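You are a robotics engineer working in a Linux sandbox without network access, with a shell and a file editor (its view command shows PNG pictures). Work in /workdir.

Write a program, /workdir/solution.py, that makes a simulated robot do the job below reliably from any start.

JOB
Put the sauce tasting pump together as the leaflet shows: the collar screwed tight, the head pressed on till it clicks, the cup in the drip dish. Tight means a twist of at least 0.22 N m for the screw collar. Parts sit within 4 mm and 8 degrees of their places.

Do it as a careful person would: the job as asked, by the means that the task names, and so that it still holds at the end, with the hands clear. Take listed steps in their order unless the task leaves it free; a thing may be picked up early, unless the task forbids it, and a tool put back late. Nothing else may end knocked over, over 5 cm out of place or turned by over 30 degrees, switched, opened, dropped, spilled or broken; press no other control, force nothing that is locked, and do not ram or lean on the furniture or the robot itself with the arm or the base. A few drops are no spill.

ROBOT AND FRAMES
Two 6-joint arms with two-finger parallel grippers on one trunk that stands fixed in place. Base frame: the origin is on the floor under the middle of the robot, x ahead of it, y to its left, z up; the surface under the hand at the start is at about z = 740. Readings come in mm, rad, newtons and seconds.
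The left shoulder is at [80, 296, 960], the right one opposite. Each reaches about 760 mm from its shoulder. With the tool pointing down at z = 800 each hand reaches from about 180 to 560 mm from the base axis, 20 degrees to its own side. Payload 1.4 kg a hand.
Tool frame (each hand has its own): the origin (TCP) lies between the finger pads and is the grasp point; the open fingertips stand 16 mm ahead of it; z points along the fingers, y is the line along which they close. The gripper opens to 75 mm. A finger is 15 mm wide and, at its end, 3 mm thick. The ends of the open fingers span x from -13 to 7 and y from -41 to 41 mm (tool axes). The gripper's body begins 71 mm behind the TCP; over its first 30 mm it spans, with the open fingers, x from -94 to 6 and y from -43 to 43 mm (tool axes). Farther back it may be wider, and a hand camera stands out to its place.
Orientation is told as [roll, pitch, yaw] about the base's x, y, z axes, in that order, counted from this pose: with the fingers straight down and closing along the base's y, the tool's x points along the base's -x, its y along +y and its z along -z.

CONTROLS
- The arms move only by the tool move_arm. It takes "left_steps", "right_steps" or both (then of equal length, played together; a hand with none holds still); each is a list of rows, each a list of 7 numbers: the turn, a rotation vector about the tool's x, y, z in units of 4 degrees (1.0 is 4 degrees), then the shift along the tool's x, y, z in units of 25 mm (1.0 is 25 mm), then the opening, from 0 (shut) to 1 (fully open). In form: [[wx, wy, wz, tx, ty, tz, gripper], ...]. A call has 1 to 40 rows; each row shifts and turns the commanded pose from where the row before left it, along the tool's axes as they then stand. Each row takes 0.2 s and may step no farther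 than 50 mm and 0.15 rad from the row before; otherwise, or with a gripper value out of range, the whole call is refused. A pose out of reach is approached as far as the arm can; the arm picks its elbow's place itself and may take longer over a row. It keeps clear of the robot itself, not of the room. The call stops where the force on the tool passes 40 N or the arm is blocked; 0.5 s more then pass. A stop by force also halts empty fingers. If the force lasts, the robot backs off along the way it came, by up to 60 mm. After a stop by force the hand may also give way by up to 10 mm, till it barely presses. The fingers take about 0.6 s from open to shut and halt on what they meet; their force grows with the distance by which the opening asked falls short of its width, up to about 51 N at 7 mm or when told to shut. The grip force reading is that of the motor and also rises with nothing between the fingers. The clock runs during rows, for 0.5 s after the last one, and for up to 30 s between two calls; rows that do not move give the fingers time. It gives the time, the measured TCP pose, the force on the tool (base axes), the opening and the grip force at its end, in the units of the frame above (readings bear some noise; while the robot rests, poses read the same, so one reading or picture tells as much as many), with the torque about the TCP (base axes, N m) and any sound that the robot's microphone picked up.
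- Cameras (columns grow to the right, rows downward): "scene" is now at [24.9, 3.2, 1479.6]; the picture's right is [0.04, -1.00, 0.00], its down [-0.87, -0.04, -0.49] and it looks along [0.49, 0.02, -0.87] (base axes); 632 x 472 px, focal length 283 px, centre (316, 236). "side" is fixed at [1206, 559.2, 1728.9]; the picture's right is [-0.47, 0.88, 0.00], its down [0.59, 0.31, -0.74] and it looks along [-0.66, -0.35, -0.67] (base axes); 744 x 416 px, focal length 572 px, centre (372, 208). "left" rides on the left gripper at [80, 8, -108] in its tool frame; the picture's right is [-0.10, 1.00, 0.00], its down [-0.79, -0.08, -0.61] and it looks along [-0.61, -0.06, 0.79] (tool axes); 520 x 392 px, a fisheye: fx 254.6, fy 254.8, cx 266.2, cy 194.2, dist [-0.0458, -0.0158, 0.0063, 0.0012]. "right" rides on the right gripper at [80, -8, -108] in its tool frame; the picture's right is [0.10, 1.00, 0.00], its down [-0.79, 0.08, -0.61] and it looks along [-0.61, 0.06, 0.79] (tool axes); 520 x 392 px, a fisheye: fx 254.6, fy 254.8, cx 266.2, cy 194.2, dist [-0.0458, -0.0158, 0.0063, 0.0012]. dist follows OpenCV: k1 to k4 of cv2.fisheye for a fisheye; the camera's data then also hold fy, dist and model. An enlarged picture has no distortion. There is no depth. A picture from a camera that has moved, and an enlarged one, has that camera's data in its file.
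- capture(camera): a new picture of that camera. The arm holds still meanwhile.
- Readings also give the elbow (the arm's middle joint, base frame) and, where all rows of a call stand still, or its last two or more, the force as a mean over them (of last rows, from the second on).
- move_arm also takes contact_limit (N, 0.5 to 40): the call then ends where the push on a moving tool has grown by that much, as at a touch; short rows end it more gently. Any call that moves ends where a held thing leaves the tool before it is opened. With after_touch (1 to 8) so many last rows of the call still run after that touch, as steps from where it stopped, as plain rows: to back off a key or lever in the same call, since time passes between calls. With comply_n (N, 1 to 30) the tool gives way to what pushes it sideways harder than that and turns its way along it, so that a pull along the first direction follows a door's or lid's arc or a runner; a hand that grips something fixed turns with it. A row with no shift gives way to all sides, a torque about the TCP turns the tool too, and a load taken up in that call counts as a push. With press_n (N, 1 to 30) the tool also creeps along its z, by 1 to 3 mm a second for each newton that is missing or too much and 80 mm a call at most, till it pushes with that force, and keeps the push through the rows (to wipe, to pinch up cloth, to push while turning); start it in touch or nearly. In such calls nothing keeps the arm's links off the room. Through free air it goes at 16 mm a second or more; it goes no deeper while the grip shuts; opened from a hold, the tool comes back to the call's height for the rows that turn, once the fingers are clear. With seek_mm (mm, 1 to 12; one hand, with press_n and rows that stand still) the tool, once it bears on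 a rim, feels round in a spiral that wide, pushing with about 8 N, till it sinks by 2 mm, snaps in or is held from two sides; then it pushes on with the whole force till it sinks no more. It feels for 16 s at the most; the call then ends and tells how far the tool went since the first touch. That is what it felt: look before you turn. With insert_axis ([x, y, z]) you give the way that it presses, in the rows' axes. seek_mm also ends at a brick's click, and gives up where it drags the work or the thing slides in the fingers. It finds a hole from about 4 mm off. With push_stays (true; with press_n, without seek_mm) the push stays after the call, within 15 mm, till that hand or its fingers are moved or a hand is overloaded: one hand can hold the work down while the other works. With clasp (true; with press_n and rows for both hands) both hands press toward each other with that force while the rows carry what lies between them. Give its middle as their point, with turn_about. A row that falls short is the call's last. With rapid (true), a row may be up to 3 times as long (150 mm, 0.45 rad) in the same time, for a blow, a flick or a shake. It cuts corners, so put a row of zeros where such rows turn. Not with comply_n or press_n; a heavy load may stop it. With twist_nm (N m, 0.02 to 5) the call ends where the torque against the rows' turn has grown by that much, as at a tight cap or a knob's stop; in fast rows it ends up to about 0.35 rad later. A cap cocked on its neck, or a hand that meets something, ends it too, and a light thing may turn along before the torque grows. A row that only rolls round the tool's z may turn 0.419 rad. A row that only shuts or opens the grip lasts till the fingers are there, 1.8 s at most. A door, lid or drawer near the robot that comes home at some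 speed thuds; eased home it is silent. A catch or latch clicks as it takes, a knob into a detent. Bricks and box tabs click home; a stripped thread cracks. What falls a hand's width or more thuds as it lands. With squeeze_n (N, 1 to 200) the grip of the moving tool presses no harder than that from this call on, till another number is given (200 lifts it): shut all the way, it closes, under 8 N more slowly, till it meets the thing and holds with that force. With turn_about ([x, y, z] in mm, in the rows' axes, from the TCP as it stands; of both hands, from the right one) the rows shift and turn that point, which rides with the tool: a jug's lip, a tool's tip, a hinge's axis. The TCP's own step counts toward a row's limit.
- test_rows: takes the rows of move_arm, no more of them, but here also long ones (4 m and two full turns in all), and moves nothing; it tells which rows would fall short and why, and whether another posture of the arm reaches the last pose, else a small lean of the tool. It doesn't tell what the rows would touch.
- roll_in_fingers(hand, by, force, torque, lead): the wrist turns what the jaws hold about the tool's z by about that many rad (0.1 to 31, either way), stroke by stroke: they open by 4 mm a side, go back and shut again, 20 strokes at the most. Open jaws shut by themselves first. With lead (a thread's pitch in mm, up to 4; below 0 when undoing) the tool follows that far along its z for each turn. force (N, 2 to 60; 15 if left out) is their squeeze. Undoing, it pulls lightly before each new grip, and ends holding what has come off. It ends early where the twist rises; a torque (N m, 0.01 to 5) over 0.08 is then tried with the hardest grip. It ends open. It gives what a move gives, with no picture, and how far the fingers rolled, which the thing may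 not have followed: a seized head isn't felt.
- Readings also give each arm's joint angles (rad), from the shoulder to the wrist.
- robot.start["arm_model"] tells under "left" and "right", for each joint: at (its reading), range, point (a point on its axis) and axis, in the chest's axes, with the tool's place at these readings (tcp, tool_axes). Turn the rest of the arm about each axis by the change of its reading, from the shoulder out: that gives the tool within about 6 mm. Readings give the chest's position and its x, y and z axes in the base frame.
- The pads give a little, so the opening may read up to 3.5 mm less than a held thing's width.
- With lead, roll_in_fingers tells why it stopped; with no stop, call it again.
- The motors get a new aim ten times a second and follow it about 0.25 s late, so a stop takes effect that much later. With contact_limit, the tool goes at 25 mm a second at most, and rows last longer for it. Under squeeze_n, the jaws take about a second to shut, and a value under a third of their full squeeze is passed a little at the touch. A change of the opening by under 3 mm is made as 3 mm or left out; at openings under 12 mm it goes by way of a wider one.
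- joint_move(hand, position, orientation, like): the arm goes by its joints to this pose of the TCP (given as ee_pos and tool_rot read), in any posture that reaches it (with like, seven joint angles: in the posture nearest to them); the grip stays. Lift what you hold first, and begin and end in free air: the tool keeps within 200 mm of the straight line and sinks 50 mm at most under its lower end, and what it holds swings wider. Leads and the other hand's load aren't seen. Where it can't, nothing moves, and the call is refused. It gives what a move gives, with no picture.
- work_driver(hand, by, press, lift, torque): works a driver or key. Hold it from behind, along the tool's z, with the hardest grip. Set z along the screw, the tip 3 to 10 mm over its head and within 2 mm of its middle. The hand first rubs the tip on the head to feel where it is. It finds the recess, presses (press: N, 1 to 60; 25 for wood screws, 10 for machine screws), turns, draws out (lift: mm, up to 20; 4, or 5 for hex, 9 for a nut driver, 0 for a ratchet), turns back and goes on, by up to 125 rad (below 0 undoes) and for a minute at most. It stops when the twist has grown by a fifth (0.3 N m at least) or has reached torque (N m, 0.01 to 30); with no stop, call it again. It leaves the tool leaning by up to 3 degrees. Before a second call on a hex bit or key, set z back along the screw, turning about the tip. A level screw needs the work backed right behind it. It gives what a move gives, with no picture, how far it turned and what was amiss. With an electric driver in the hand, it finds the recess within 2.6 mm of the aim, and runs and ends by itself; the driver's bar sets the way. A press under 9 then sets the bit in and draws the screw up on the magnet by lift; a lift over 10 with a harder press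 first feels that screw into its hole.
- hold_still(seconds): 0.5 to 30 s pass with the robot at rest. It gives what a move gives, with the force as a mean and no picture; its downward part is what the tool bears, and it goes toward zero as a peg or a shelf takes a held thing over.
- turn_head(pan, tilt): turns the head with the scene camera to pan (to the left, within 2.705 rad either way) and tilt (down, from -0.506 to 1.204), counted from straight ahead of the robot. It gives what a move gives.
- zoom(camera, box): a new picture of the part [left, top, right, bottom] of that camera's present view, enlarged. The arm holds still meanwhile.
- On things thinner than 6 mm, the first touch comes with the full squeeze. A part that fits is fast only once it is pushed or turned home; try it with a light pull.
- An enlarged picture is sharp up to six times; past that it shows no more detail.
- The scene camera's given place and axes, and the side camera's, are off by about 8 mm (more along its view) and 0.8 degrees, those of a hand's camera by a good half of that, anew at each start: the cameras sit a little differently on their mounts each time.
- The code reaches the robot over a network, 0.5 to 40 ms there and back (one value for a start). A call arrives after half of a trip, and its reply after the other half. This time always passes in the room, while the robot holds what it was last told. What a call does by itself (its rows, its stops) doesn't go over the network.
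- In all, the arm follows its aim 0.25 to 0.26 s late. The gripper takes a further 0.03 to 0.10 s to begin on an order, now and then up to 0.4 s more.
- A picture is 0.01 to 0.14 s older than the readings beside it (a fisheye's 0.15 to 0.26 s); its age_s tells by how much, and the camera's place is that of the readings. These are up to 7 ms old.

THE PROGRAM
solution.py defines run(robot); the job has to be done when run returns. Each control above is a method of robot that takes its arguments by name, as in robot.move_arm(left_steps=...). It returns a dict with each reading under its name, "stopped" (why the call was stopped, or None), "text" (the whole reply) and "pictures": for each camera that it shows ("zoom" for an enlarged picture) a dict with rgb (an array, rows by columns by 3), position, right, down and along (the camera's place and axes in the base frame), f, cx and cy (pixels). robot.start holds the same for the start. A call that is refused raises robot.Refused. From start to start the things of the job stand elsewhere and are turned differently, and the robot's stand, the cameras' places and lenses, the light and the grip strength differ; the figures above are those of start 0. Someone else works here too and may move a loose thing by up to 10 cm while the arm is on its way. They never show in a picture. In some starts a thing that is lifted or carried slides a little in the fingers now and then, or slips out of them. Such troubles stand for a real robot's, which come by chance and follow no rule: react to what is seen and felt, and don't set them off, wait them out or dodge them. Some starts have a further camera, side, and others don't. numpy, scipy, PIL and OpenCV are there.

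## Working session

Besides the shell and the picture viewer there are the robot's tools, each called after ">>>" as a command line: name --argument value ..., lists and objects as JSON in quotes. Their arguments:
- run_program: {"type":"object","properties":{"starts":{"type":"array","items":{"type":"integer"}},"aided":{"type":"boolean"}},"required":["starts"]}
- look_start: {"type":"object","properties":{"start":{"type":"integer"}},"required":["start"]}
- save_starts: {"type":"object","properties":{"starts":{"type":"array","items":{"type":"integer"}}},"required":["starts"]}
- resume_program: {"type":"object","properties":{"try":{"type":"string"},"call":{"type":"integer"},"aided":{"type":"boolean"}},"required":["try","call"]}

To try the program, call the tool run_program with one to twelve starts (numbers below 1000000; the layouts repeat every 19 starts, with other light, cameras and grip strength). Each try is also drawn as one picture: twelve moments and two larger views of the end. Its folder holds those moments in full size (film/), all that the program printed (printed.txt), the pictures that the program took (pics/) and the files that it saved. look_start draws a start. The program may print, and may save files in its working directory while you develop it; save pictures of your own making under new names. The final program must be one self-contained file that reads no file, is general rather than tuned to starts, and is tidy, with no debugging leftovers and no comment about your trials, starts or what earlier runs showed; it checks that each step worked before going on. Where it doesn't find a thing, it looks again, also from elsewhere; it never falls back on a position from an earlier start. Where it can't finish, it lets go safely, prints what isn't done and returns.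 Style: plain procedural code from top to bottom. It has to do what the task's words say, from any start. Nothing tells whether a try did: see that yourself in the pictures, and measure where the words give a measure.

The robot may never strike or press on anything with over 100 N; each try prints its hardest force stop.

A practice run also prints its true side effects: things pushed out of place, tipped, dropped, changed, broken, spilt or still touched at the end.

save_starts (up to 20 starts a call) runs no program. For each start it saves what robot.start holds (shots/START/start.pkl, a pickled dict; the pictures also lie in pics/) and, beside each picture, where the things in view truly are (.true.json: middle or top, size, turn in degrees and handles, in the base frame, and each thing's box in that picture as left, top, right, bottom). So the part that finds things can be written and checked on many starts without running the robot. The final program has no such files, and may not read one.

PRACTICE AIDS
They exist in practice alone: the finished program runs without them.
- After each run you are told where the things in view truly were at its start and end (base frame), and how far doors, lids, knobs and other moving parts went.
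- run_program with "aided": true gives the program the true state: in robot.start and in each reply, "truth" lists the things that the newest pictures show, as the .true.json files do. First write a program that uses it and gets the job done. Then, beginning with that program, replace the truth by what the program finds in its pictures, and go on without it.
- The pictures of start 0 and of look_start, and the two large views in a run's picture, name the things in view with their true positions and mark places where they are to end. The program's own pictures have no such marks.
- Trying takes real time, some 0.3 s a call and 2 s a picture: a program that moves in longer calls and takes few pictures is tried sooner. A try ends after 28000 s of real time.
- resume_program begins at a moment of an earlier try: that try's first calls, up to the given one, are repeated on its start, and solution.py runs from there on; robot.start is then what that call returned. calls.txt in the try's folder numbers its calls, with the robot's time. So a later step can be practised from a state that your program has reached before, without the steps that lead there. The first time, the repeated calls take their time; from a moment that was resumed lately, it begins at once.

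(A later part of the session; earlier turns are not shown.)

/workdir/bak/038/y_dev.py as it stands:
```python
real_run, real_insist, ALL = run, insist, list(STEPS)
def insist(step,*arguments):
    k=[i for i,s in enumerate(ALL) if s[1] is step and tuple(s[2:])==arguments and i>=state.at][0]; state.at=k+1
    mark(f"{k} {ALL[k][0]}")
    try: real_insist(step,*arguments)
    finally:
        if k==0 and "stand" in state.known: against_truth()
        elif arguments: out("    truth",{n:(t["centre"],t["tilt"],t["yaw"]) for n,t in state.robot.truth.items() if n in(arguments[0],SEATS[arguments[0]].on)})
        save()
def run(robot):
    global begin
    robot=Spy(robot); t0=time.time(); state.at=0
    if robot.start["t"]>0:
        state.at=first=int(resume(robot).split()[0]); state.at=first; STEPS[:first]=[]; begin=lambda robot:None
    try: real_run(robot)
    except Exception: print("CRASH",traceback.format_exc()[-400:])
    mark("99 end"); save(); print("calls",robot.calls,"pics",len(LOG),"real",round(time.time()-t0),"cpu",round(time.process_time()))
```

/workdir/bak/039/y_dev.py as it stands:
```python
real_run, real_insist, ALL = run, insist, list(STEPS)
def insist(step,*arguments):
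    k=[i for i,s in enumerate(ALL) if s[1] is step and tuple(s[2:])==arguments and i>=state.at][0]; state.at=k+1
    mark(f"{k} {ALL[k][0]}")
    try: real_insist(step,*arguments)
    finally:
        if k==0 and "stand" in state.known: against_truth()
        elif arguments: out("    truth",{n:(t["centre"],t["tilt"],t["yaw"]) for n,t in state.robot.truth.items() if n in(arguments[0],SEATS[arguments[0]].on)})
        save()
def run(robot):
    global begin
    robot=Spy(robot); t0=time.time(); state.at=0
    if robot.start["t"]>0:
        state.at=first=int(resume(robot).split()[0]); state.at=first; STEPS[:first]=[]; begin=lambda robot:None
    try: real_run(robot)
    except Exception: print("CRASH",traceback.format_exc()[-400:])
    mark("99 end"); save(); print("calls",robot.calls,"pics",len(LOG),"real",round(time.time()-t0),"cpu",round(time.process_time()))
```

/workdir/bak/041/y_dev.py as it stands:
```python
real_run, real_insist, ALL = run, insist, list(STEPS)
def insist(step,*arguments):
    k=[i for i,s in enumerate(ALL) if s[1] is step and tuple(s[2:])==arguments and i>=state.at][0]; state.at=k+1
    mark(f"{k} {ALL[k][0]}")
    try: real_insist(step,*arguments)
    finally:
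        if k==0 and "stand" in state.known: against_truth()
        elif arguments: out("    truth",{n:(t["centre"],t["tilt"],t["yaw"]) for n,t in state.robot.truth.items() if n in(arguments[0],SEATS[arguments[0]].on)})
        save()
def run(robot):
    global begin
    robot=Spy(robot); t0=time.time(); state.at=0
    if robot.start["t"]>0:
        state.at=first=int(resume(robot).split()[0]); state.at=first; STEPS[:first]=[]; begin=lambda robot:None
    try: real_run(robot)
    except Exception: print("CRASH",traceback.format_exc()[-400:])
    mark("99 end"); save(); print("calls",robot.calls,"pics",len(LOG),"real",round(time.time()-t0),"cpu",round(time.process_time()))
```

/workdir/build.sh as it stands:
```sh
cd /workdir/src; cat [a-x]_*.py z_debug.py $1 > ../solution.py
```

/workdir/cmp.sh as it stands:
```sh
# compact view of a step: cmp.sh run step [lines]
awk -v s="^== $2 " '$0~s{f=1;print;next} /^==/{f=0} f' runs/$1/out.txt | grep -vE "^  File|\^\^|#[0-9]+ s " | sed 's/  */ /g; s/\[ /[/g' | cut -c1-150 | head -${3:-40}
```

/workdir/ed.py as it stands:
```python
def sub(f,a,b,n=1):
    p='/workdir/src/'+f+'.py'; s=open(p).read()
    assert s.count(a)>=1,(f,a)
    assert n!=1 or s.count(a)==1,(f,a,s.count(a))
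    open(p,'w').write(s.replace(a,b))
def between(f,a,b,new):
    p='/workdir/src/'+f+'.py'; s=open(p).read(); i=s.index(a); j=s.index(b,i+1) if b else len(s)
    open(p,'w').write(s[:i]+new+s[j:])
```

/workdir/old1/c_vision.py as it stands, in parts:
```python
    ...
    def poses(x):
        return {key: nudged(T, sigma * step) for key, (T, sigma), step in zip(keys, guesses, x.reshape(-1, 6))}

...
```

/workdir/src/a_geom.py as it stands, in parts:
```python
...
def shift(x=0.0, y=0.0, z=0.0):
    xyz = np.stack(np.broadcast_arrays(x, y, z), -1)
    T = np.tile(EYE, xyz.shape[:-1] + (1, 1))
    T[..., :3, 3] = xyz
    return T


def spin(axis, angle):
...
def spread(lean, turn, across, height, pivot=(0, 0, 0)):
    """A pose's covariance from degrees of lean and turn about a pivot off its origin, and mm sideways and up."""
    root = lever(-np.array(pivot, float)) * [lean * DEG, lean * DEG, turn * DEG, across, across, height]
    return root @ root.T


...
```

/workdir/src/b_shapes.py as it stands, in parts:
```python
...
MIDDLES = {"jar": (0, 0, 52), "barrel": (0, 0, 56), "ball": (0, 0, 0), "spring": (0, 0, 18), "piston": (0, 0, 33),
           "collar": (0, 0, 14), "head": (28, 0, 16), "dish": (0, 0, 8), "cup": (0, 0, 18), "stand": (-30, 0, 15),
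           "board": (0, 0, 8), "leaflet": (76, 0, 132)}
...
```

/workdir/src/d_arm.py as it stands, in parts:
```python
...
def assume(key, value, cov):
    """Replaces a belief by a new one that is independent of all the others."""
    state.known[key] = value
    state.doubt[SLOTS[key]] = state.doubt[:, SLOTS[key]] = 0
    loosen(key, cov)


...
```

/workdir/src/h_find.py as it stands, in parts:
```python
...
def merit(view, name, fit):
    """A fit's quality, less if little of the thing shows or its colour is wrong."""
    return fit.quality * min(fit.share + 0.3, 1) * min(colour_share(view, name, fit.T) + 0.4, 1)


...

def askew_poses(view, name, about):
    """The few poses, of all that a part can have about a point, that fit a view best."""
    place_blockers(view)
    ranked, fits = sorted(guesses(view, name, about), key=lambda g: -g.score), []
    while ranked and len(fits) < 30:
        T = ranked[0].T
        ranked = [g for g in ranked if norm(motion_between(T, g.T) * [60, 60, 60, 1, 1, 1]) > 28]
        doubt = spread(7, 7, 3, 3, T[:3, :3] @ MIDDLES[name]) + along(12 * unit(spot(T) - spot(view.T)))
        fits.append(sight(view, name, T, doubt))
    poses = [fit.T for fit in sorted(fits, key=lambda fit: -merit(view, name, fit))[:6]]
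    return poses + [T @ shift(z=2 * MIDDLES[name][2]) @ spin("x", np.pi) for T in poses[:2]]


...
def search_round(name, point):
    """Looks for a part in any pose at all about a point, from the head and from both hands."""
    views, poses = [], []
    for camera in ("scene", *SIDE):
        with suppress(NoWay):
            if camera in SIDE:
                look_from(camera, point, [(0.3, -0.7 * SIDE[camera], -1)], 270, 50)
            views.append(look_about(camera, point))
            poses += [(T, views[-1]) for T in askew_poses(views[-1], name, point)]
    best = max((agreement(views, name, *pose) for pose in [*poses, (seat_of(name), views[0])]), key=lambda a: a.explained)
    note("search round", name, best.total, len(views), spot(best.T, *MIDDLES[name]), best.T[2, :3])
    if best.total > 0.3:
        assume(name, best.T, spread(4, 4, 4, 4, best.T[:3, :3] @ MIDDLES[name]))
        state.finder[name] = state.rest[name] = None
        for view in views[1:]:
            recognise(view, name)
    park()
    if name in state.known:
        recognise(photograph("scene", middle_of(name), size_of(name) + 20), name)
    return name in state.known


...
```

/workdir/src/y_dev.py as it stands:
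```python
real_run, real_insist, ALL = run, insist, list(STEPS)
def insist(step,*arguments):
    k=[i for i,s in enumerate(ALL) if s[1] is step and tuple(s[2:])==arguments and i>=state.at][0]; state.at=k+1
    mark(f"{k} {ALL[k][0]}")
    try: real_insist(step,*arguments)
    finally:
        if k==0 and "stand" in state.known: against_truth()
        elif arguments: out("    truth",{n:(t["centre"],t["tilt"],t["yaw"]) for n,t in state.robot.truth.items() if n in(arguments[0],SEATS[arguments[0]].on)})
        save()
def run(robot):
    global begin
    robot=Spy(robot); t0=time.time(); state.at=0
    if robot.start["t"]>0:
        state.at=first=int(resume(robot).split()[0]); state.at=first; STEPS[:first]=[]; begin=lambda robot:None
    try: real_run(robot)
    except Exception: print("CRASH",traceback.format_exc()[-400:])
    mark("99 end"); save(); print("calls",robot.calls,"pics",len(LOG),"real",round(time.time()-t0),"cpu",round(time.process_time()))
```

```bash
cd /workdir; sed -n 486,506p runs/046_start147/out.txt | sed 's/  */ /g' | cut -c1-140; echo; sed -n 640,705p runs/046_start149/out.txt | sed 's/  */ /g' | cut -c1-140; echo; sed -n 470,500p runs/046_start154/out.txt | sed 's/  */ /g' | cut -c1-140
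```

```text
 in seat [ 0.26 -0.37 29.8 0.27 0.03 -0.53]
 truth {}
== 9 the collar screwed tight at call 1098 t 1106
 #198 r jar q0.38 sh0.47 s2 d[-0.2 0.4 -0.5][-1.4 1. -0.9]
 #198 r collar q0.59 sh0.94 s1 d[-0.5 -0.2 0.1][-0.6 0.7 -0.3]
 left 7.78 5:0.04/0.00 35:-0.01/-0.03 65:0.01/-0.00 95:-0.02/-0.03 125:0.00/-0.02 155:-0.02/0.01 180:-0.02/0.01
 #199 r jar q0.36 sh0.49 s4 d[-0.1 0.3 -1.4][-1.8 1.8 -1.4]
 #199 r collar q0.59 sh0.92 s1 d[-0.1 -0. 0.1][-0.8 1.1 -2.1]
 left 6.57 5:-0.02/-0.04 35:0.04/-0.01 65:-0.00/0.04 95:0.02/-0.00 125:-0.00/0.01 155:0.04/0.03 180:-0.04/-0.00
 #200 r jar q0.37 sh0.47 s1 d[-0.1 0.4 -0.6][-1.1 0.6 -0.9]
 #200 r collar q0.60 sh0.93 s1 d[-0.1 0.1 -0.1][-0.1 -0.3 -2.1]
 left 5.24 5:-0.03/-0.04 35:-0.05/-0.01 65:-0.03/-0.03 95:0.00/-0.02 125:0.00/0.04 155:0.00/0.03 180:0.02/-0.02
 #201 r jar q0.35 sh0.51 s2 d[-0.3 0.2 -0.2][-1.9 1.6 0. ]
 #201 r collar q0.61 sh0.91 s2 d[-0.1 0.1 0.1][-1.4 1.5 -2.3]
 left 3.93 5:-0.04/-0.02 35:-0.01/0.03 65:-0.03/-0.01 95:-0.02/-0.01 125:-0.03/-0.00 155:0.04/0.02 180:-0.04/0.05
 #202 r jar q0.33 sh0.48 s2 d[-0.1 -0.1 -0.1][-1.2 1.8 0.7]
 #202 r collar q0.60 sh0.94 s2 d[ 0. 0.1 -0. ][ 0.4 -0.2 -2.7]
 left 2.05 119:-0.02/0.03 125:0.07/0.01 131:0.00/0.01 137:0.02/0.03 143:-0.04/0.02 149:0.03/0.02 155:0.00/-0.00 161:0.01/0.00 167:0.02/0.05 
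 TROUBLE the right hand met something
 #203 r jar q0.42 sh0.51 s4 d[-0.2 0.3 0. ][-2.8 2.5 0.1]
 #203 r collar q0.58 sh0.94 s2 d[-0. -0.1 0. ][-0.5 -0.7 -2.5]

 #271 r stand q0.64 sh0.65 s4 d[-0.1 0.1 -0.3][ 1.9 -0.1 3.4]
 #271 l stand q0.59 sh0.54 s1 d[-0. 0.1 -0. ][ 0.1 -1.4 -0.8]
 #271 r dish q0.76 sh0.93 s1 d[-0.1 2.1 0.3][ 1. -0.3 -0.1]
 #271 l dish q0.52 sh0.35 s2 d[ 0. -1. -0.3][-1.2 0.1 0.7]
 off [ 0.3 -1.67 -0.08 1.94 0.41 3.14]
 #273 r stand q0.67 sh0.70 s2 d[ 0.1 -0. -0.1][-0.4 0.5 1.7]
 #273 l stand q0.55 sh0.50 s1 d[-0.2 0.1 0.1][ 0.6 -0.4 -0.5]
 #273 r dish q0.74 sh0.94 s0 d[-0.1 0.7 0.2][ 1. 0.1 -0.3]
 #273 l dish q0.58 sh0.32 s1 d[-0. -0.7 -0.6][0.8 0. 0.3]
 off [ 0.14 -0.17 0.31 -1.7 0.54 1.43]
 #275 r stand q0.68 sh0.67 s2 d[ 0.1 -0. -0.1][-0.8 0.1 1. ]
 #275 l stand q0.56 sh0.46 s1 d[-0. 0. -0.][0.2 0.2 0.7]
 #275 r dish q0.76 sh0.94 s0 d[-0. 0.6 0.3][ 0.2 0.1 -0.3]
 #275 l dish q0.54 sh0.32 s0 d[-0.1 -0.1 -0.3][-0.2 -0. -0. ]
 off [ 0.3 -0.9 -0.12 0.67 0.49 1. ]
 #277 r stand q0.67 sh0.68 s1 d[0.1 0. 0. ][-1. 0.3 0.3]
 #277 l stand q0.57 sh0.46 s0 d[-0.1 -0.1 0. ][-0.1 0.2 0.4]
 #277 r dish q0.76 sh0.94 s0 d[0. 0. 0.4][ 0.2 0.1 -0. ]
 #277 l dish q0.51 sh0.32 s0 d[-0. -0.1 -0.4][-0.1 -0. 0. ]
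 off [ 0.01 -0.05 0.11 0.11 0.53 0.74]
 fit: lag [-5.37 -3.81 -7.94]
 #279 r stand q0.75 sh0.69 s3 d[-0. -0. 0.][-1.7 0.8 0.7]
 #279 l stand q0.51 sh0.42 s0 d[ 0. -0.1 0.1][0.2 0.3 0.3]
 #279 r dish q0.84 sh0.86 s0 d[ 0.3 -0.9 -0.1][-0. 0.2 -0.4]
 #279 l dish q0.64 sh0.31 s1 d[-0.2 -0.2 -1. ][-0.5 -0. -0.2]
 fit: off [ 0.7 -1.49 -1.02 2.18 1.57 5.44]
 TROUBLE the dish is stuck short of its seat
 #280 r dish q0.79 sh0.95 s0 d[ 0.1 0. -0.2][-1.3 0. 0. ]
 goal cost 1.36
 #281 r dish q0.72 sh0.93 s0 d[-0. -0.3 0.7][0.1 0.1 0.9]
 goal cost 1.4
 #283 r stand q0.64 sh0.66 s2 d[ 0.1 0. -0.1][1.1 1.8 1.7]
 #283 l stand q0.56 sh0.59 s3 d[0. 0.1 0.1][ 0.8 -1.7 -1.3]
 #283 r dish q0.76 sh0.94 s1 d[ 0.3 -2.3 1.8][0.3 0.6 1.1]
 #283 l dish q0.62 sh0.39 s2 d[-0.3 -0.3 -0.2][-0.4 0.4 -0.5]
 off [ 0.24 2.06 -1.69 0.45 0.44 0.71]
 #285 r stand q0.70 sh0.63 s3 d[ 0.2 -0.2 0.1][ 0.1 -0.8 1.5]
 #285 l stand q0.53 sh0.56 s2 d[-0.1 0.4 -0.1][ 0.8 -0.2 -0.7]
 #285 r dish q0.74 sh0.94 s1 d[0.1 0.1 0.1][-2. 0.3 0. ]
 #285 l dish q0.66 sh0.35 s1 d[-0. 0. 0.][ 0.9 0.2 -0.2]
 off [ 0.16 -0.2 -0.11 1.57 -0.99 1.64]
 #287 r stand q0.72 sh0.62 s3 d[ 0.1 -0.3 0.4][-1.1 2. 0.6]
 #287 l stand q0.57 sh0.56 s2 d[-0. 0.3 -0.1][ 0.5 -0.6 -0.4]
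 #287 r dish q0.75 sh0.95 s2 d[ 0. 0. -0.2][-3.2 0.2 0.2]
 #287 l dish q0.70 sh0.36 s5 d[ 0.1 -0.2 -0.8][ 3. 0.3 -0.2]
 off [ 0.09 0.06 0.96 -0.69 1.28 0.53]
 #289 r stand q0.70 sh0.62 s1 d[ 0.1 -0.2 0.2][ 0.2 -0. 0.8]
 #289 l stand q0.56 sh0.56 s1 d[-0.1 0.3 -0.2][ 0.4 -0.2 -0.2]
 #289 r dish q0.72 sh0.95 s1 d[-0.1 3.1 -0.1][ 1.4 0.3 -1.3]
 #289 l dish q0.67 sh0.36 s4 d[ 0.2 -2.3 -1.1][-1.3 -0.2 1.1]
 off [-0.18 -1.34 1.26 1.06 -0.39 1.01]
 #291 r stand q0.69 sh0.65 s0 d[-0. -0.1 0. ][-0.6 0.6 0.3]
 #291 l stand q0.54 sh0.56 s1 d[-0.1 0.2 -0. ][ 0.5 -0.3 -0.3]
 #291 r dish q0.74 sh0.95 s1 d[-0.1 -2. 1.1][ 0.3 0.8 -0. ]
 #291 l dish q0.67 sh0.36 s0 d[ 0.2 0.1 -0.2][ 0.1 -0.2 0.1]
 off [ 0. 1.91 -0.74 -0.16 0.23 0.74]
 fit: lag [-4.77 -3.59 -8.32]
 #293 r stand q0.68 sh0.62 s3 d[-0.1 0.1 -0.3][2. 0.3 0.7]
 #293 l stand q0.53 sh0.53 s0 d[-0.1 0.1 0. ][ 0.1 -0.2 -0.3]
 #293 r dish q0.76 sh0.84 s0 d[-0.2 -0. 0.7][-0.1 0.2 -0. ]
 #293 l dish q0.70 sh0.35 s1 d[ 0.2 -0.3 -0.2][ 0.2 -0. 0.3]
 fit: off [ 0.24 -0.71 0.18 1.09 1.29 3.99]
 TROUBLE the dish is stuck short of its seat
 #294 r dish q0.79 sh0.97 s0 d[-0.1 0.1 0.1][-0.6 -0.1 0. ]
 goal cost 0.81
 #295 r dish q0.76 sh0.97 s0 d[-0. 0. 0.2][ 1.2 -0.4 0.6]

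 off [ 0.41 -0.16 -0.1 1.22 0.68 0.39]
 #194 r piston q0.81 sh0.32 s1 d[-0. 0.1 -0. ][ 0.7 -0.1 0.2]
 #194 r barrel q0.00 sh0.00 s0 d[0. 0. 0.][0. 0. 0.]
 #194 r jar q0.59 sh0.37 s1 d[-0. 0.1 0.1][ 0.5 -0.3 -0.2]
 #194 l piston q0.00 sh0.00 s0 d[0. 0. 0.][0. 0. 0.]
 #194 l barrel q0.60 sh0.07 s0 d[-0. -0. -0.][-0.1 0. -0. ]
 #194 l jar q0.35 sh0.46 s1 d[ 0. -0.1 0.1][-0.7 -0.7 -0.2]
 #194 r collar q0.71 sh0.94 s0 d[-0. 0.1 0.6][ 0. -0. 0.1]
 #194 l collar q0.70 sh0.06 s0 d[ 0. 0. -0.][0.1 0.1 0.1]
 off [ 0.01 -0.26 -0.51 0.9 -0.66 0.11]
 fit: lag [-0.33 -0.4 -8.14]
 #196 r piston q0.84 sh0.41 s2 d[ 0. 0.1 -0.1][ 1.5 -0.2 -0.1]
 #196 r barrel q0.00 sh0.00 s0 d[0. 0. 0.][0. 0. 0.]
 #196 r jar q0.59 sh0.38 s0 d[-0. -0.1 0. ][-0.2 0.2 -0. ]
 #196 l piston q0.00 sh0.00 s0 d[0. 0. 0.][0. 0. 0.]
 #196 l barrel q0.00 sh0.00 s0 d[0. 0. 0.][0. 0. 0.]
 #196 l jar q0.33 sh0.29 s1 d[ 0.1 -0. 0.1][-0.7 -0.6 -0.1]
 #196 r collar q0.75 sh0.90 s0 d[ 0. -0.1 0.1][-0.1 -0. -0.4]
 #196 l collar q0.00 sh0.00 s0 d[0. 0. 0.][0. 0. 0.]
 fit: off [ 0.12 -0.11 0.08 -0.27 0.01 3.3 ]
 #197 l jar q0.32 sh0.53 s3 d[-0. 0.4 -0.3][-3.7 -1.3 -1.5]
 #197 l collar q0.50 sh0.93 s3 d[ 0.1 0.9 -0.1][-3.5 -0.9 -5. ]
 #198 r jar q0.34 sh0.49 s2 d[0.1 0. 0.3][-2. 3.1 0.6]
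 #198 r collar q0.75 sh0.95 s1 d[-0.3 -0.1 0.1][-0.6 2. 1.7]
 in seat [ 0.53 -0.43 120.12 0.53 3.37 0.97]
 TROUBLE the collar does not sit right
 #199 l jar q0.39 sh0.49 s3 d[-0.1 0.4 -0.3][-4.3 -1.8 -1. ]
 #199 l collar q0.73 sh0.94 s0 d[ 0.6 -0.1 0. ][ 0.6 -0.3 -0.4]
 #200 r jar q0.32 sh0.48 s1 d[ 0.2 0.1 -0. ][-0.6 -0.7 -0.1]
 #200 r collar q0.67 sh0.94 s2 d[-0.1 -0.1 -0.1][ 0.6 -2.4 -1.1]
 in seat [ -0.1 -0.54 120.31 0.98 0.96 0.46]
```

```bash
cd /workdir; python - <<'E'
from ed import *
sub('h_find','''    poses = [fit.T for fit in sorted(fits, key=lambda fit: -merit(view, name, fit))[:6]]
    return poses + [T @ shift(z=2 * MIDDLES[name][2]) @ spin("x", np.pi) for T in poses[:2]]
''','''    poses = [fit.T for fit in sorted(fits, key=lambda fit: -merit(view, name, fit))[:6]]
    return poses + [end_over_end(name, T) for T in poses[:2]]
''')
sub('h_find','''def askew_poses(view, name, about):''','''def end_over_end(name, T):
    return T @ shift(z=2 * MIDDLES[name][2]) @ spin("x", np.pi)


def askew_poses(view, name, about):''')
sub('h_find','''        assume(name, best.T, spread(4, 4, 4, 4, best.T[:3, :3] @ MIDDLES[name]))
''','''        T = end_over_end(name, best.T) if name == "spring" and best.T[2, 2] < 0 else best.T
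        assume(name, T, spread(4, 4, 4, 4, T[:3, :3] @ MIDDLES[name]))
''')
E
sh build.sh y_dev.py; python -c "import solution"; mkdir -p bak/042; cp src/*.py bak/042/
```

```text
(no output)
```

>>> run_program --starts '[160,161,162,163,164,165,166,167,168,169]'

```text
start 160: the program ran to its end; ended at 1666 s after 1536 calls; force stops 0; side effects: none; picture: runs/047_start160/film.png
truly, at the start (base frame, mm): square pump jar middle [520.0, -301.0, 792.0], turned -129.0 degrees; pump barrel middle [296.0, 14.0, 758.0], turned -85.0 degrees; valve ball middle [229.0, 246.0, 746.0], turned 129.0 degrees; pump spring middle [260.0, -89.0, 758.0], turned 133.0 degrees; pump piston middle [427.0, 73.0, 773.0], turned -165.0 degrees; drip dish middle [310.0, -412.0, 748.0], turned 26.0 degrees; tasting cup middle [366.0, -209.0, 758.0], turned -90.0 degrees; screw collar middle [567.0, -185.0, 754.0], turned 118.0 degrees; pump head middle [416.0, 169.0, 764.0], turned -119.0 degrees; drying board middle [384.0, 243.0, 767.0], turned -104.0 degrees; pump stand middle [408.0, -50.0, 760.0], turned -90.0 degrees; pump leaflet middle [609.0, 180.0, 873.0], turned -91.0 degrees
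truly, at the end (base frame, mm): square pump jar middle [441.0, -51.0, 802.0], turned -90.0 degrees; pump barrel middle [441.0, -50.0, 813.0], turned 42.0 degrees; valve ball middle [441.0, -50.0, 815.0], turned 74.0 degrees; pump spring middle [440.0, -51.0, 832.0], turned 100.0 degrees; pump piston middle [441.0, -50.0, 883.0], turned 179.0 degrees; drip dish middle [369.0, -50.0, 758.0], turned 90.0 degrees; tasting cup middle [368.0, -50.0, 772.0], turned 147.0 degrees; screw collar middle [441.0, -51.0, 858.0], turned -177.0 degrees; pump head middle [412.0, -50.0, 920.0], turned -90.0 degrees; drying board middle [384.0, 243.0, 767.0], turned -104.0 degrees
calls 1536 pics 255 real 1295 cpu 196

start 161: the program ran to its end; ended at 2484 s after 2177 calls; force stops 0; side effects: none; picture: runs/047_start161/film.png
truly, at the start (base frame, mm): square pump jar middle [577.0, -102.0, 792.0], turned 33.0 degrees; pump barrel middle [507.0, 315.0, 756.0], turned -29.0 degrees; valve ball middle [349.0, 190.0, 746.0], turned -65.0 degrees; pump spring middle [379.0, 315.0, 766.0], turned 107.0 degrees; pump piston middle [434.0, 499.0, 773.0], turned 74.0 degrees; drip dish middle [376.0, -71.0, 748.0], turned -110.0 degrees; tasting cup middle [466.0, -104.0, 758.0], turned 2.0 degrees; screw collar middle [301.0, 106.0, 754.0], turned -106.0 degrees; pump head middle [473.0, 228.0, 762.0], turned 96.0 degrees; drying board middle [407.0, 325.0, 767.0], turned -81.0 degrees; pump stand middle [458.0, 100.0, 760.0], turned -90.0 degrees
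truly, at the end (base frame, mm): square pump jar middle [490.0, 100.0, 802.0], turned -1.0 degrees; pump barrel middle [490.0, 100.0, 813.0], turned -41.0 degrees; valve ball middle [490.0, 100.0, 815.0], turned -26.0 degrees; pump spring middle [490.0, 100.0, 832.0], turned 135.0 degrees; pump piston middle [489.0, 100.0, 884.0], turned -55.0 degrees; drip dish middle [372.0, -284.0, 748.0], turned -33.0 degrees; tasting cup middle [409.0, 94.0, 768.0], turned -16.0 degrees; screw collar middle [490.0, 100.0, 858.0], turned -11.0 degrees; pump head middle [459.0, 101.0, 919.0], turned -93.0 degrees; drying board middle [407.0, 324.0, 767.0], turned -81.0 degrees; pump leaflet middle [660.0, 367.0, 873.0], turned -90.0 degrees
    242 TROUBLE the left arm was stopped: stopped in row 6 (left hand): the held thing left the tool; the commanded pose is now the measured one
    1253 TROUBLE the head is not where it was
    1273 TROUBLE the head is not where it was
    1607 TROUBLE the right arm was stopped: stopped in row 1 (right hand): the held thing left the tool; the commanded pose is now the measured one
    1614 TROUBLE the cup slipped away
    1673 TROUBLE the right arm was stopped: stopped in row 4 (right hand): the held thing left the tool; the commanded pose is now the measured one
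    1793 TROUBLE the cup is not where it was
    1936 TROUBLE the cup does not sit right
calls 2177 pics 390 real 1832 cpu 389

start 162: the program ran to its end; ended at 2635 s after 2029 calls; force stops 0; side effects: none; picture: runs/047_start162/film.png
truly, at the start (base frame, mm): square pump jar middle [385.0, -275.0, 792.0], turned 171.0 degrees; pump barrel middle [426.0, 308.0, 753.0], turned -123.0 degrees; valve ball middle [354.0, 329.0, 746.0], turned -30.0 degrees; pump spring middle [370.0, 51.0, 758.0], turned -119.0 degrees; pump piston middle [292.0, 100.0, 781.0], turned -78.0 degrees; drip dish middle [369.0, -409.0, 748.0], turned -36.0 degrees; tasting cup middle [505.0, -211.0, 758.0], turned 39.0 degrees; screw collar middle [605.0, -195.0, 754.0], turned 134.0 degrees; pump head middle [242.0, 188.0, 756.0], turned 122.0 degrees; pump stand middle [358.0, -50.0, 760.0], turned -90.0 degrees; drying board middle [320.0, 195.0, 767.0], turned -90.0 degrees; pump leaflet middle [558.0, 163.0, 873.0], turned -89.0 degrees
truly, at the end (base frame, mm): square pump jar middle [391.0, -51.0, 802.0], turned 179.0 degrees; pump barrel middle [391.0, -51.0, 813.0], turned -22.0 degrees; valve ball middle [391.0, -51.0, 815.0], turned -164.0 degrees; pump spring middle [391.0, -52.0, 832.0], turned -99.0 degrees; pump piston middle [391.0, -51.0, 883.0], turned -142.0 degrees; drip dish middle [319.0, -50.0, 758.0], turned 90.0 degrees; tasting cup middle [319.0, -49.0, 772.0], turned -2.0 degrees; screw collar middle [391.0, -51.0, 858.0], turned 168.0 degrees; pump head middle [362.0, -51.0, 920.0], turned -90.0 degrees; drying board middle [320.0, 195.0, 767.0], turned -90.0 degrees; pump leaflet middle [558.0, 163.0, 873.0],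 turned -89.0 degrees
    625 TROUBLE the spring is stuck short of its seat
    1270 TROUBLE the fingers do not get down to the head
    1296 TROUBLE the fingers do not get down to the head
    1323 TROUBLE the fingers have no room at the head
    1351 TROUBLE the fingers have no room at the head
    1395 TROUBLE the fingers do not get down to the head
    1502 TROUBLE the head lies badly in the fingers
    1507 TROUBLE the head lies badly in the fingers
    1512 TROUBLE the head lies badly in the fingers
calls 2029 pics 348 real 2300 cpu 818

start 163: the program ran to its end; ended at 1641 s after 1605 calls; force stops 0; side effects: none; picture: runs/047_start163/film.png
truly, at the start (base frame, mm): square pump jar middle [579.0, -314.0, 792.0], turned 1.0 degrees; pump barrel middle [398.0, 317.0, 761.0], turned 52.0 degrees; valve ball middle [574.0, -24.0, 746.0], turned -3.0 degrees; pump spring middle [285.0, 79.0, 758.0], turned -24.0 degrees; pump piston middle [441.0, 171.0, 781.0], turned 131.0 degrees; drip dish middle [339.0, -183.0, 748.0], turned -151.0 degrees; tasting cup middle [336.0, -89.0, 758.0], turned -100.0 degrees; screw collar middle [597.0, -147.0, 754.0], turned -13.0 degrees; pump head middle [380.0, 456.0, 756.0], turned 106.0 degrees; drying board middle [415.0, 224.0, 767.0], turned -91.0 degrees; pump stand middle [458.0, 0.0, 760.0], turned -90.0 degrees; pump leaflet middle [664.0, 240.0, 873.0], turned -90.0 degrees
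truly, at the end (base frame, mm): square pump jar middle [491.0, -1.0, 802.0], turned 0.0 degrees; pump barrel middle [491.0, -1.0, 813.0], turned 140.0 degrees; valve ball middle [491.0, -1.0, 815.0], turned -115.0 degrees; pump spring middle [492.0, 0.0, 832.0], turned 43.0 degrees; pump piston middle [491.0, -1.0, 883.0], turned 126.0 degrees; drip dish middle [419.0, 0.0, 758.0], turned -90.0 degrees; tasting cup middle [417.0, -2.0, 772.0], turned -98.0 degrees; screw collar middle [491.0, -1.0, 858.0], turned 26.0 degrees; pump head middle [463.0, -1.0, 920.0], turned -90.0 degrees; drying board middle [415.0, 224.0, 767.0], turned -91.0 degrees
    795 TROUBLE the collar is not where it was
calls 1605 pics 268 real 1261 cpu 174

start 164: the program ran to its end; ended at 1615 s after 1533 calls; force stops 0; side effects: none; picture: runs/047_start164/film.png
truly, at the start (base frame, mm): square pump jar middle [402.0, -422.0, 792.0], turned 1.0 degrees; pump barrel middle [428.0, 273.0, 757.0], turned -56.0 degrees; pump spring middle [315.0, 33.0, 766.0], turned 20.0 degrees; pump piston middle [468.0, 319.0, 773.0], turned 58.0 degrees; drip dish middle [398.0, -305.0, 748.0], turned -18.0 degrees; tasting cup middle [612.0, -270.0, 758.0], turned -81.0 degrees; screw collar middle [252.0, -104.0, 754.0], turned -66.0 degrees; pump head middle [290.0, 326.0, 756.0], turned -36.0 degrees; drying board middle [370.0, 145.0, 767.0], turned -90.0 degrees; pump stand middle [408.0, -100.0, 760.0], turned -90.0 degrees; pump leaflet middle [609.0, 111.0, 873.0], turned -88.0 degrees
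truly, at the end (base frame, mm): square pump jar middle [441.0, -99.0, 802.0], turned 90.0 degrees; pump barrel middle [441.0, -99.0, 813.0], turned 175.0 degrees; pump spring middle [442.0, -99.0, 832.0], turned 13.0 degrees; pump piston middle [439.0, -99.0, 884.0], turned -3.0 degrees; drip dish middle [369.0, -101.0, 758.0], turned 90.0 degrees; tasting cup middle [368.0, -101.0, 772.0], turned 158.0 degrees; screw collar middle [441.0, -99.0, 858.0], turned -166.0 degrees; pump head middle [409.0, -99.0, 919.0], turned -90.0 degrees; drying board middle [370.0, 145.0, 767.0], turned -90.0 degrees
    92 TROUBLE the jar is not where it was
calls 1533 pics 263 real 1243 cpu 170

start 165: the program ran to its end; ended at 1683 s after 1574 calls; force stops 0; side effects: none; picture: runs/047_start165/film.png
truly, at the start (base frame, mm): square pump jar middle [208.0, -260.0, 792.0], turned 27.0 degrees; pump barrel middle [196.0, 245.0, 753.0], turned 27.0 degrees; valve ball middle [199.0, 128.0, 746.0], turned 92.0 degrees; pump spring middle [362.0, 253.0, 766.0], turned -39.0 degrees; pump piston middle [228.0, 45.0, 773.0], turned -118.0 degrees; drip dish middle [270.0, -363.0, 748.0], turned -24.0 degrees; tasting cup middle [372.0, -323.0, 758.0], turned -139.0 degrees; screw collar middle [221.0, -125.0, 754.0], turned -6.0 degrees; pump head middle [337.0, 435.0, 756.0], turned -90.0 degrees; drying board middle [331.0, 221.0, 767.0], turned -84.0 degrees; pump stand middle [358.0, 0.0, 760.0], turned -90.0 degrees; pump leaflet middle [566.0, 226.0, 873.0], turned -89.0 degrees
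truly, at the end (base frame, mm): square pump jar middle [391.0, -1.0, 802.0], turned 0.0 degrees; pump barrel middle [391.0, -1.0, 813.0], turned 19.0 degrees; valve ball middle [391.0, -1.0, 815.0], turned -162.0 degrees; pump spring middle [391.0, -1.0, 832.0], turned -15.0 degrees; pump piston middle [391.0, -1.0, 883.0], turned 135.0 degrees; drip dish middle [318.0, 0.0, 758.0], turned 90.0 degrees; tasting cup middle [319.0, -2.0, 772.0], turned -138.0 degrees; screw collar middle [391.0, -1.0, 858.0], turned 162.0 degrees; pump head middle [362.0, -1.0, 920.0], turned -90.0 degrees; drying board middle [331.0, 221.0, 767.0], turned -84.0 degrees; pump leaflet middle [566.0, 226.0, 873.0], turned -89.0 degrees
    257 TROUBLE the barrel lies badly in the fingers
    262 TROUBLE the barrel lies badly in the fingers
    486 TROUBLE the ball is not where it was
calls 1574 pics 289 real 1358 cpu 221

start 166: the program ran to its end; ended at 1918 s after 1826 calls; force stops 0; side effects: none; picture: runs/047_start166/film.png
truly, at the start (base frame, mm): square pump jar middle [606.0, -179.0, 792.0], turned 78.0 degrees; pump barrel middle [470.0, 285.0, 761.0], turned -106.0 degrees; valve ball middle [301.0, -103.0, 746.0], turned -23.0 degrees; pump spring middle [319.0, -59.0, 758.0], turned 180.0 degrees; pump piston middle [323.0, 253.0, 773.0], turned 141.0 degrees; drip dish middle [493.0, -233.0, 748.0], turned 15.0 degrees; tasting cup middle [550.0, -329.0, 758.0], turned 124.0 degrees; screw collar middle [321.0, -400.0, 754.0], turned 105.0 degrees; pump head middle [380.0, 207.0, 764.0], turned 156.0 degrees; drying board middle [425.0, 244.0, 767.0], turned -92.0 degrees; pump stand middle [458.0, -50.0, 760.0], turned -90.0 degrees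; pump leaflet middle [654.0, 210.0, 873.0], turned -92.0 degrees
truly, at the end (base frame, mm): square pump jar middle [491.0, -49.0, 802.0], turned 180.0 degrees; pump barrel middle [490.0, -49.0, 813.0], turned -17.0 degrees; valve ball middle [490.0, -49.0, 815.0], turned -38.0 degrees; pump spring middle [491.0, -49.0, 832.0], turned 118.0 degrees; pump piston middle [490.0, -49.0, 884.0], turned 79.0 degrees; drip dish middle [419.0, -50.0, 758.0], turned 90.0 degrees; tasting cup middle [421.0, -51.0, 772.0], turned 168.0 degrees; screw collar middle [491.0, -49.0, 858.0], turned 155.0 degrees; pump head middle [461.0, -49.0, 920.0], turned -90.0 degrees; drying board middle [425.0, 244.0, 767.0], turned -92.0 degrees
calls 1826 pics 293 real 1420 cpu 185

start 167: the program ran to its end; ended at 1760 s after 1718 calls; force stops 0; side effects: none; picture: runs/047_start167/film.png
truly, at the start (base frame, mm): square pump jar middle [457.0, -152.0, 792.0], turned -81.0 degrees; pump barrel middle [347.0, 357.0, 761.0], turned -37.0 degrees; valve ball middle [272.0, 319.0, 754.0], turned -84.0 degrees; pump spring middle [321.0, 235.0, 766.0], turned 171.0 degrees; pump piston middle [274.0, -101.0, 773.0], turned 161.0 degrees; drip dish middle [335.0, -335.0, 748.0], turned 9.0 degrees; tasting cup middle [303.0, -197.0, 758.0], turned 7.0 degrees; screw collar middle [329.0, -130.0, 754.0], turned -176.0 degrees; pump head middle [350.0, 165.0, 764.0], turned 94.0 degrees; pump stand middle [408.0, 0.0, 760.0], turned -90.0 degrees; drying board middle [330.0, 259.0, 767.0], turned -88.0 degrees; pump leaflet middle [601.0, 277.0, 873.0], turned -89.0 degrees
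truly, at the end (base frame, mm): square pump jar middle [440.0, 0.0, 802.0], turned -1.0 degrees; pump barrel middle [440.0, 0.0, 813.0], turned 125.0 degrees; valve ball middle [440.0, 0.0, 815.0], turned 174.0 degrees; pump spring middle [440.0, -1.0, 832.0], turned -145.0 degrees; pump piston middle [440.0, 0.0, 883.0], turned -123.0 degrees; drip dish middle [368.0, -1.0, 758.0], turned 90.0 degrees; tasting cup middle [369.0, -1.0, 772.0], turned -108.0 degrees; screw collar middle [440.0, 0.0, 858.0], turned 143.0 degrees; pump head middle [412.0, 0.0, 920.0], turned -90.0 degrees; drying board middle [330.0, 259.0, 767.0], turned -88.0 degrees; pump leaflet middle [601.0, 277.0, 873.0], turned -89.0 degrees
    91 TROUBLE the jar is not where it was
    920 TROUBLE the collar does not sit right
calls 1718 pics 291 real 1371 cpu 183

start 168: the program ran to its end; ended at 1862 s after 1852 calls; force stops 0; side effects: none; picture: runs/047_start168/film.png
truly, at the start (base frame, mm): square pump jar middle [341.0, -101.0, 792.0], turned -49.0 degrees; pump barrel middle [366.0, 272.0, 756.0], turned 104.0 degrees; valve ball middle [443.0, 394.0, 754.0], turned 171.0 degrees; pump spring middle [368.0, 368.0, 758.0], turned 99.0 degrees; pump piston middle [365.0, 210.0, 748.0], turned 88.0 degrees; drip dish middle [542.0, -277.0, 748.0], turned -15.0 degrees; tasting cup middle [403.0, -249.0, 758.0], turned 8.0 degrees; screw collar middle [499.0, -183.0, 754.0], turned 22.0 degrees; pump head middle [557.0, 373.0, 764.0], turned 16.0 degrees; drying board middle [496.0, 288.0, 767.0], turned -83.0 degrees; pump stand middle [508.0, 0.0, 760.0], turned -90.0 degrees
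truly, at the end (base frame, mm): square pump jar middle [541.0, -1.0, 802.0], turned -1.0 degrees; pump barrel middle [541.0, 0.0, 813.0], turned -34.0 degrees; valve ball middle [541.0, 0.0, 815.0], turned 129.0 degrees; pump spring middle [540.0, 0.0, 832.0], turned 77.0 degrees; pump piston middle [540.0, 0.0, 883.0], turned -15.0 degrees; drip dish middle [468.0, 1.0, 758.0], turned -90.0 degrees; tasting cup middle [470.0, 2.0, 772.0], turned -122.0 degrees; screw collar middle [541.0, -1.0, 858.0], turned 40.0 degrees; pump head middle [512.0, 0.0, 920.0], turned -90.0 degrees; drying board middle [496.0, 288.0, 767.0], turned -83.0 degrees
calls 1852 pics 291 real 1353 cpu 163

start 169: the program ran to its end; ended at 1659 s after 1612 calls; force stops 0; side effects: none; picture: runs/047_start169/film.png
truly, at the start (base frame, mm): square pump jar middle [330.0, -150.0, 792.0], turned 25.0 degrees; pump barrel middle [277.0, 470.0, 753.0], turned -84.0 degrees; valve ball middle [495.0, 174.0, 746.0], turned 154.0 degrees; pump spring middle [255.0, 174.0, 758.0], turned -118.0 degrees; pump piston middle [263.0, 89.0, 773.0], turned -158.0 degrees; drip dish middle [249.0, -12.0, 748.0], turned 43.0 degrees; tasting cup middle [476.0, -274.0, 758.0], turned 71.0 degrees; screw collar middle [561.0, -195.0, 754.0], turned -118.0 degrees; pump head middle [394.0, 204.0, 762.0], turned 32.0 degrees; drying board middle [381.0, 310.0, 767.0], turned -88.0 degrees; pump stand middle [408.0, 50.0, 760.0], turned -90.0 degrees; pump leaflet middle [614.0, 290.0, 873.0], turned -90.0 degrees
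truly, at the end (base frame, mm): square pump jar middle [440.0, 49.0, 802.0], turned 90.0 degrees; pump barrel middle [441.0, 50.0, 813.0], turned 66.0 degrees; valve ball middle [441.0, 50.0, 815.0], turned 53.0 degrees; pump spring middle [440.0, 50.0, 832.0], turned -61.0 degrees; pump piston middle [440.0, 49.0, 883.0], turned 123.0 degrees; drip dish middle [368.0, 49.0, 758.0], turned -90.0 degrees; tasting cup middle [369.0, 50.0, 772.0], turned 118.0 degrees; screw collar middle [440.0, 49.0, 858.0], turned -98.0 degrees; pump head middle [412.0, 50.0, 920.0], turned -90.0 degrees; drying board middle [381.0, 310.0, 767.0], turned -88.0 degrees; pump leaflet middle [614.0, 290.0, 873.0], turned -90.0 degrees
    1430 TROUBLE the right hand met something
calls 1612 pics 275 real 1284 cpu 172
```

```bash
cd /workdir; sh cmp.sh 047_start161 12 70; sh cmp.sh 047_start161 13 50
```

```text
== 12 the dish in its frame at call 1409 t 1568
 plan left True 0.81 2 2.65
 #245 l stand q0.94 sh0.31 s1 d[0.1 0. 0.1][0. 0.3 -1.1]
 #245 l cup q0.68 sh1.00 s0 d[-0. 0. -0.][0.2 -0.7 0.5]
 #246 l dish q0.67 sh1.00 s1 d[0.4 -0.1 0.5][0.5 0.9 1.6]
 #247 l dish q0.61 sh0.96 s0 d[-0. 0.2 -0. ][-0.1 -0.3 0.7]
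 #248 l dish q0.58 sh0.93 s1 d[-0.1 0.3 0.2][0.8 0.3 0.1]
 take: missing -1.7 lag [-0.98 -0.46 1.19]
 #249 l dish q0.56 sh0.90 s2 d[-0.1 0.3 -0.2][-1.4 -1.1 0.5]
 width 2.3 force 18.2
 grasp off [0.38 0.15 -0.04 0.87 -1.87 3.44]
 #250 l dish q0.69 sh0.78 s1 d[1.2 -0.9 0.1][-0.3 -0.9 2.8]
 goal cost 0.86
 #251 l dish q0.65 sh0.79 s0 d[0.4 -0.3 -0.1][0. 0.2 0.3]
 goal cost 1.31
 #253 l stand q0.75 sh0.50 s2 d[-0.5 -0.1 -0. ][1. -0.7 -0.5]
 #253 r stand q0.67 sh0.68 s2 d[0.4 -0.2 0. ][0.9 4.9 4.4]
 #253 l dish q0.63 sh0.78 s0 d[-0.1 -0.2 -0. ][0. -0.1 -0.1]
 #253 r dish q0.64 sh0.79 s4 d[-1.1 0.8 -0.1][-0.1 -0.3 -0.8]
 off [0.6 -0.58 0.23 0.46 0.51 0.79]
 #255 l stand q0.69 sh0.51 s2 d[0.1 -0.1 0.1][-0.5 -0.8 0.7]
 #255 r stand q0.71 sh0.69 s1 d[-0.1 0.2 -0.1][0.9 0.5 -0.3]
 #255 l dish q0.62 sh0.79 s1 d[0.9 -0.3 0.3][-0.3 0.8 1. ]
 #255 r dish q0.60 sh0.78 s1 d[-0.3 0.5 -0. ][0.1 -0.4 -0.5]
 off [-0.56 -0.18 -0.33 -0.74 -1.36 -0.09]
 #257 l stand q0.68 sh0.49 s0 d[0.2 0. 0. ][0.5 -0.1 0.5]
 #257 r stand q0.66 sh0.67 s1 d[-0.1 0.1 -0.1][0.5 0.8 -0.2]
 #257 l dish q0.62 sh0.78 s0 d[-0.2 -0.2 -0.2][0.1 0.1 0.1]
 #257 r dish q0.59 sh0.77 s0 d[-0.1 0.3 0.1][-0.3 -0.1 -0. ]
 off [0.21 -0.06 0.16 0.94 -0.02 1.16]
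 #259 l stand q0.72 sh0.49 s1 d[0.2 0.1 0. ][-0.3 -0. 0.5]
 #259 r stand q0.68 sh0.68 s1 d[-0.1 0.1 -0.1][0.7 0.5 -0.2]
 #259 l dish q0.63 sh0.79 s0 d[-0.1 -0.3 0. ][0.1 -0.2 -0.2]
 #259 r dish q0.60 sh0.78 s1 d[-0.3 0.4 0.1][-0. -0.4 -0.3]
 off [0.14 -0.2 -0.05 0.74 -0.67 0.81]
 #261 l stand q0.70 sh0.51 s1 d[0.2 0.1 -0.1][-0.2 -0.5 0.2]
 #261 r stand q0.68 sh0.68 s1 d[-0.1 0. -0.1][0.6 0.4 -0.1]
 #261 l dish q0.63 sh0.79 s0 d[0.3 -0.3 -0. ][-0. 0.2 0.2]
 #261 r dish q0.60 sh0.78 s1 d[-0.4 0.4 0.2][-0.1 -0.1 0. ]
 off [-0.04 -0.05 -0.02 -0.36 -0.5 -0.23]
 fit: lag [-0.07 -0.71 -8.86]
 #263 l stand q0.67 sh0.49 s0 d[0.2 0. 0. ][0.4 0.2 0.2]
 #263 r stand q0.64 sh0.63 s0 d[-0.1 0. -0.1][0.4 0.1 -0.3]
 #263 l dish q0.63 sh0.79 s0 d[0.2 -0.3 0.2][-0. 0.1 -0. ]
 #263 r dish q0.63 sh0.57 s1 d[-0.6 -0.2 -0.1][-0.3 -0. -0.3]
 fit: off [0.05 -0.61 0.16 0.3 0.15 1.16]
 #264 l stand q0.72 sh0.65 s1 d[-0.1 0. -0.6][-0.1 -0.9 -0.8]
 #264 l dish q0.71 sh1.00 s1 d[-0. -0.2 -0.3][1.4 -1.3 -1.6]
 #265 r stand q0.67 sh0.61 s4 d[0.1 -0.7 -0.2][1.1 1.9 1.8]
 #265 r dish q0.67 sh0.88 s2 d[-0.1 0.5 -0.5][-0.4 0.5 -0.1]
 in seat [-0.35 -0.1 0. -0.48 -0.84 0.1 ]
 truth {}
== 13 the cup in the dish at call 1535 t 1708
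 plan right True 0.53 44 56.08
 #269 r cup q0.61 sh1.00 s2 d[-0.8 1. -0. ][-2.7 0.9 -0.4]
 #270 r cup q0.64 sh1.00 s3 d[1.1 -0. 0.6][-1.2 0.2 0.1]
 #271 r cup q0.69 sh1.00 s1 d[0.4 -0.1 -0.2][0.3 -0.5 -0.4]
 take: missing -0.0 lag [1.22 -0.83 1.5 ]
 #272 r cup q0.63 sh1.00 s0 d[-0.2 0. 0.4][-0.1 0.3 -0.6]
 width 36.5 force 5.1
 grasp off [-0.33 0.48 -0.08 2.05 0.77 -0.1 ]
 #273 r cup q0.51 sh0.96 s6 d[1.1 6.9 -1.7][-2. -1.8 -5.3]
 goal cost 1.02
 #274 r cup q0.53 sh1.00 s1 d[-0.8 1.8 -0.7][-1.2 -1.6 0.8]
 goal cost 0.66
 #276 r stand q0.64 sh0.56 s3 d[0.1 -0.1 0.7][-1.2 2.8 1.2]
 #276 r dish q0.67 sh0.91 s0 d[-0. 0. -0.1][-0.2 0.2 0.1]
 #276 l stand q0.59 sh0.57 s2 d[0.4 0.1 -0.1][-0.3 -1.1 0. ]
 #276 l dish q0.54 sh0.84 s1 d[-0.2 0.1 -0.1][-0.5 -0.1 -0.2]
 #276 r cup q0.64 sh0.98 s3 d[1.6 1.1 -0.6][0.8 1.3 -2.6]
 #276 l cup q0.34 sh0.76 s7 d[0.3 0.5 -0.4][2.3 3.1 0.1]
 #276 l cup q0.53 sh0.76 s7 d[4.9 -1.6 -0.2][3.7 5.9 -2.8]
 #276 r cup q0.53 sh0.96 s4 d[-0.7 1.3 0. ][0.1 -0.2 0.9]
 off [-4.32 1.05 -0.05 -6.12 -5.83 1.2 ]
 #278 r stand q0.65 sh0.56 s3 d[-0. -0.1 0.6][-1. 2.3 0.1]
 #278 r dish q0.63 sh0.75 s0 d[-0. 0.1 0. ][-0.1 0.2 0.1]
 #278 l stand q0.63 sh0.59 s1 d[-0.1 0. -0.3][0.3 0.5 -0.2]
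 #278 l dish q0.60 sh0.74 s1 d[-0.2 0.3 0. ][-0.2 -0.2 -0.2]
 #278 r cup q0.65 sh0.97 s1 d[-2.7 1.6 -0.8][0.4 -0.2 -0.4]
 #278 l cup q0.55 sh0.75 s0 d[0.3 0.1 -1.2][-0.1 -0.2 0.2]
 off [2.63 -1.24 2.15 -2.05 3.7 0.17]
 !! 1607 move_arm stopped in row 1 (right hand): the held thing left the tool; the commanded pose is now the measured one []
 TROUBLE the right arm was stopped: stopped in row 1 (right hand): the held thing left the tool; the commanded pose is now the measured one
 !! 1608 move_arm stopped in row 1 (right hand): the held thing left the tool; the commanded pose is now the measured one []
 goal cost 0.55
 TROUBLE the cup slipped away
 #279 l dish q0.61 sh0.78 s0 d[0. 0. 0.1][0. -0.2 -0.2]
 #279 l cup q0.88 sh0.79 s8 d[-0.5 -0.2 -0. ][-7.5 9.7 2. ]
 #280 r dish q0.75 sh0.76 s1 d[-0. -0.1 -0.3][0.4 0.8 0.2]
 #280 r cup q0.77 sh0.87 s2 d[0.5 -0.6 0.1][1.2 -1.8 -1.2]
 in seat [-0.68 0.29 0.01 7.05 4.95 -0.4 ]
 #284 l board q0.88 sh0.15 s1 d[-0.1 -0.1 -0.4][0.5 -0.6 0.2]
 #284 l stand q0.81 sh0.69 s2 d[0. -0. 0.1][0.1 -1.2 -0.4]
 #285 r board q0.68 sh1.00 s0 d[0. -0.1 0.1][0.8 -0. 0.1]
 #285 r stand q0.81 sh0.67 s8 d[-0. -0.2 -0.1][0.4 2.8 -0.4]
 search round cup 1.13 3 [416.53 101.82 774.88] [0.01 0.02 1. ]
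 #285 l cup q0.92 sh0.86 s1 d[-1.8 0.3 -0. ][-0.1 3.9 0. ]
 #285 r cup q0.69 sh0.93 s2 d[-0.4 0.4 0. ][0.5 -2.4 -3.1]
 plan right True 0.12 44 59.51
 #287 r board q0.70 sh0.86 s1 d[-0.1 0.1 -0.3][1.4 0.5 1.3]
 #287 r stand q0.65 sh0.67 s1 d[0.1 0. -0.1][0. -0.9 0.2]
 #288 r cup q0.78 sh0.83 s3 d[0.7 0.6 0. ][-1.9 -1. 1.6]
```

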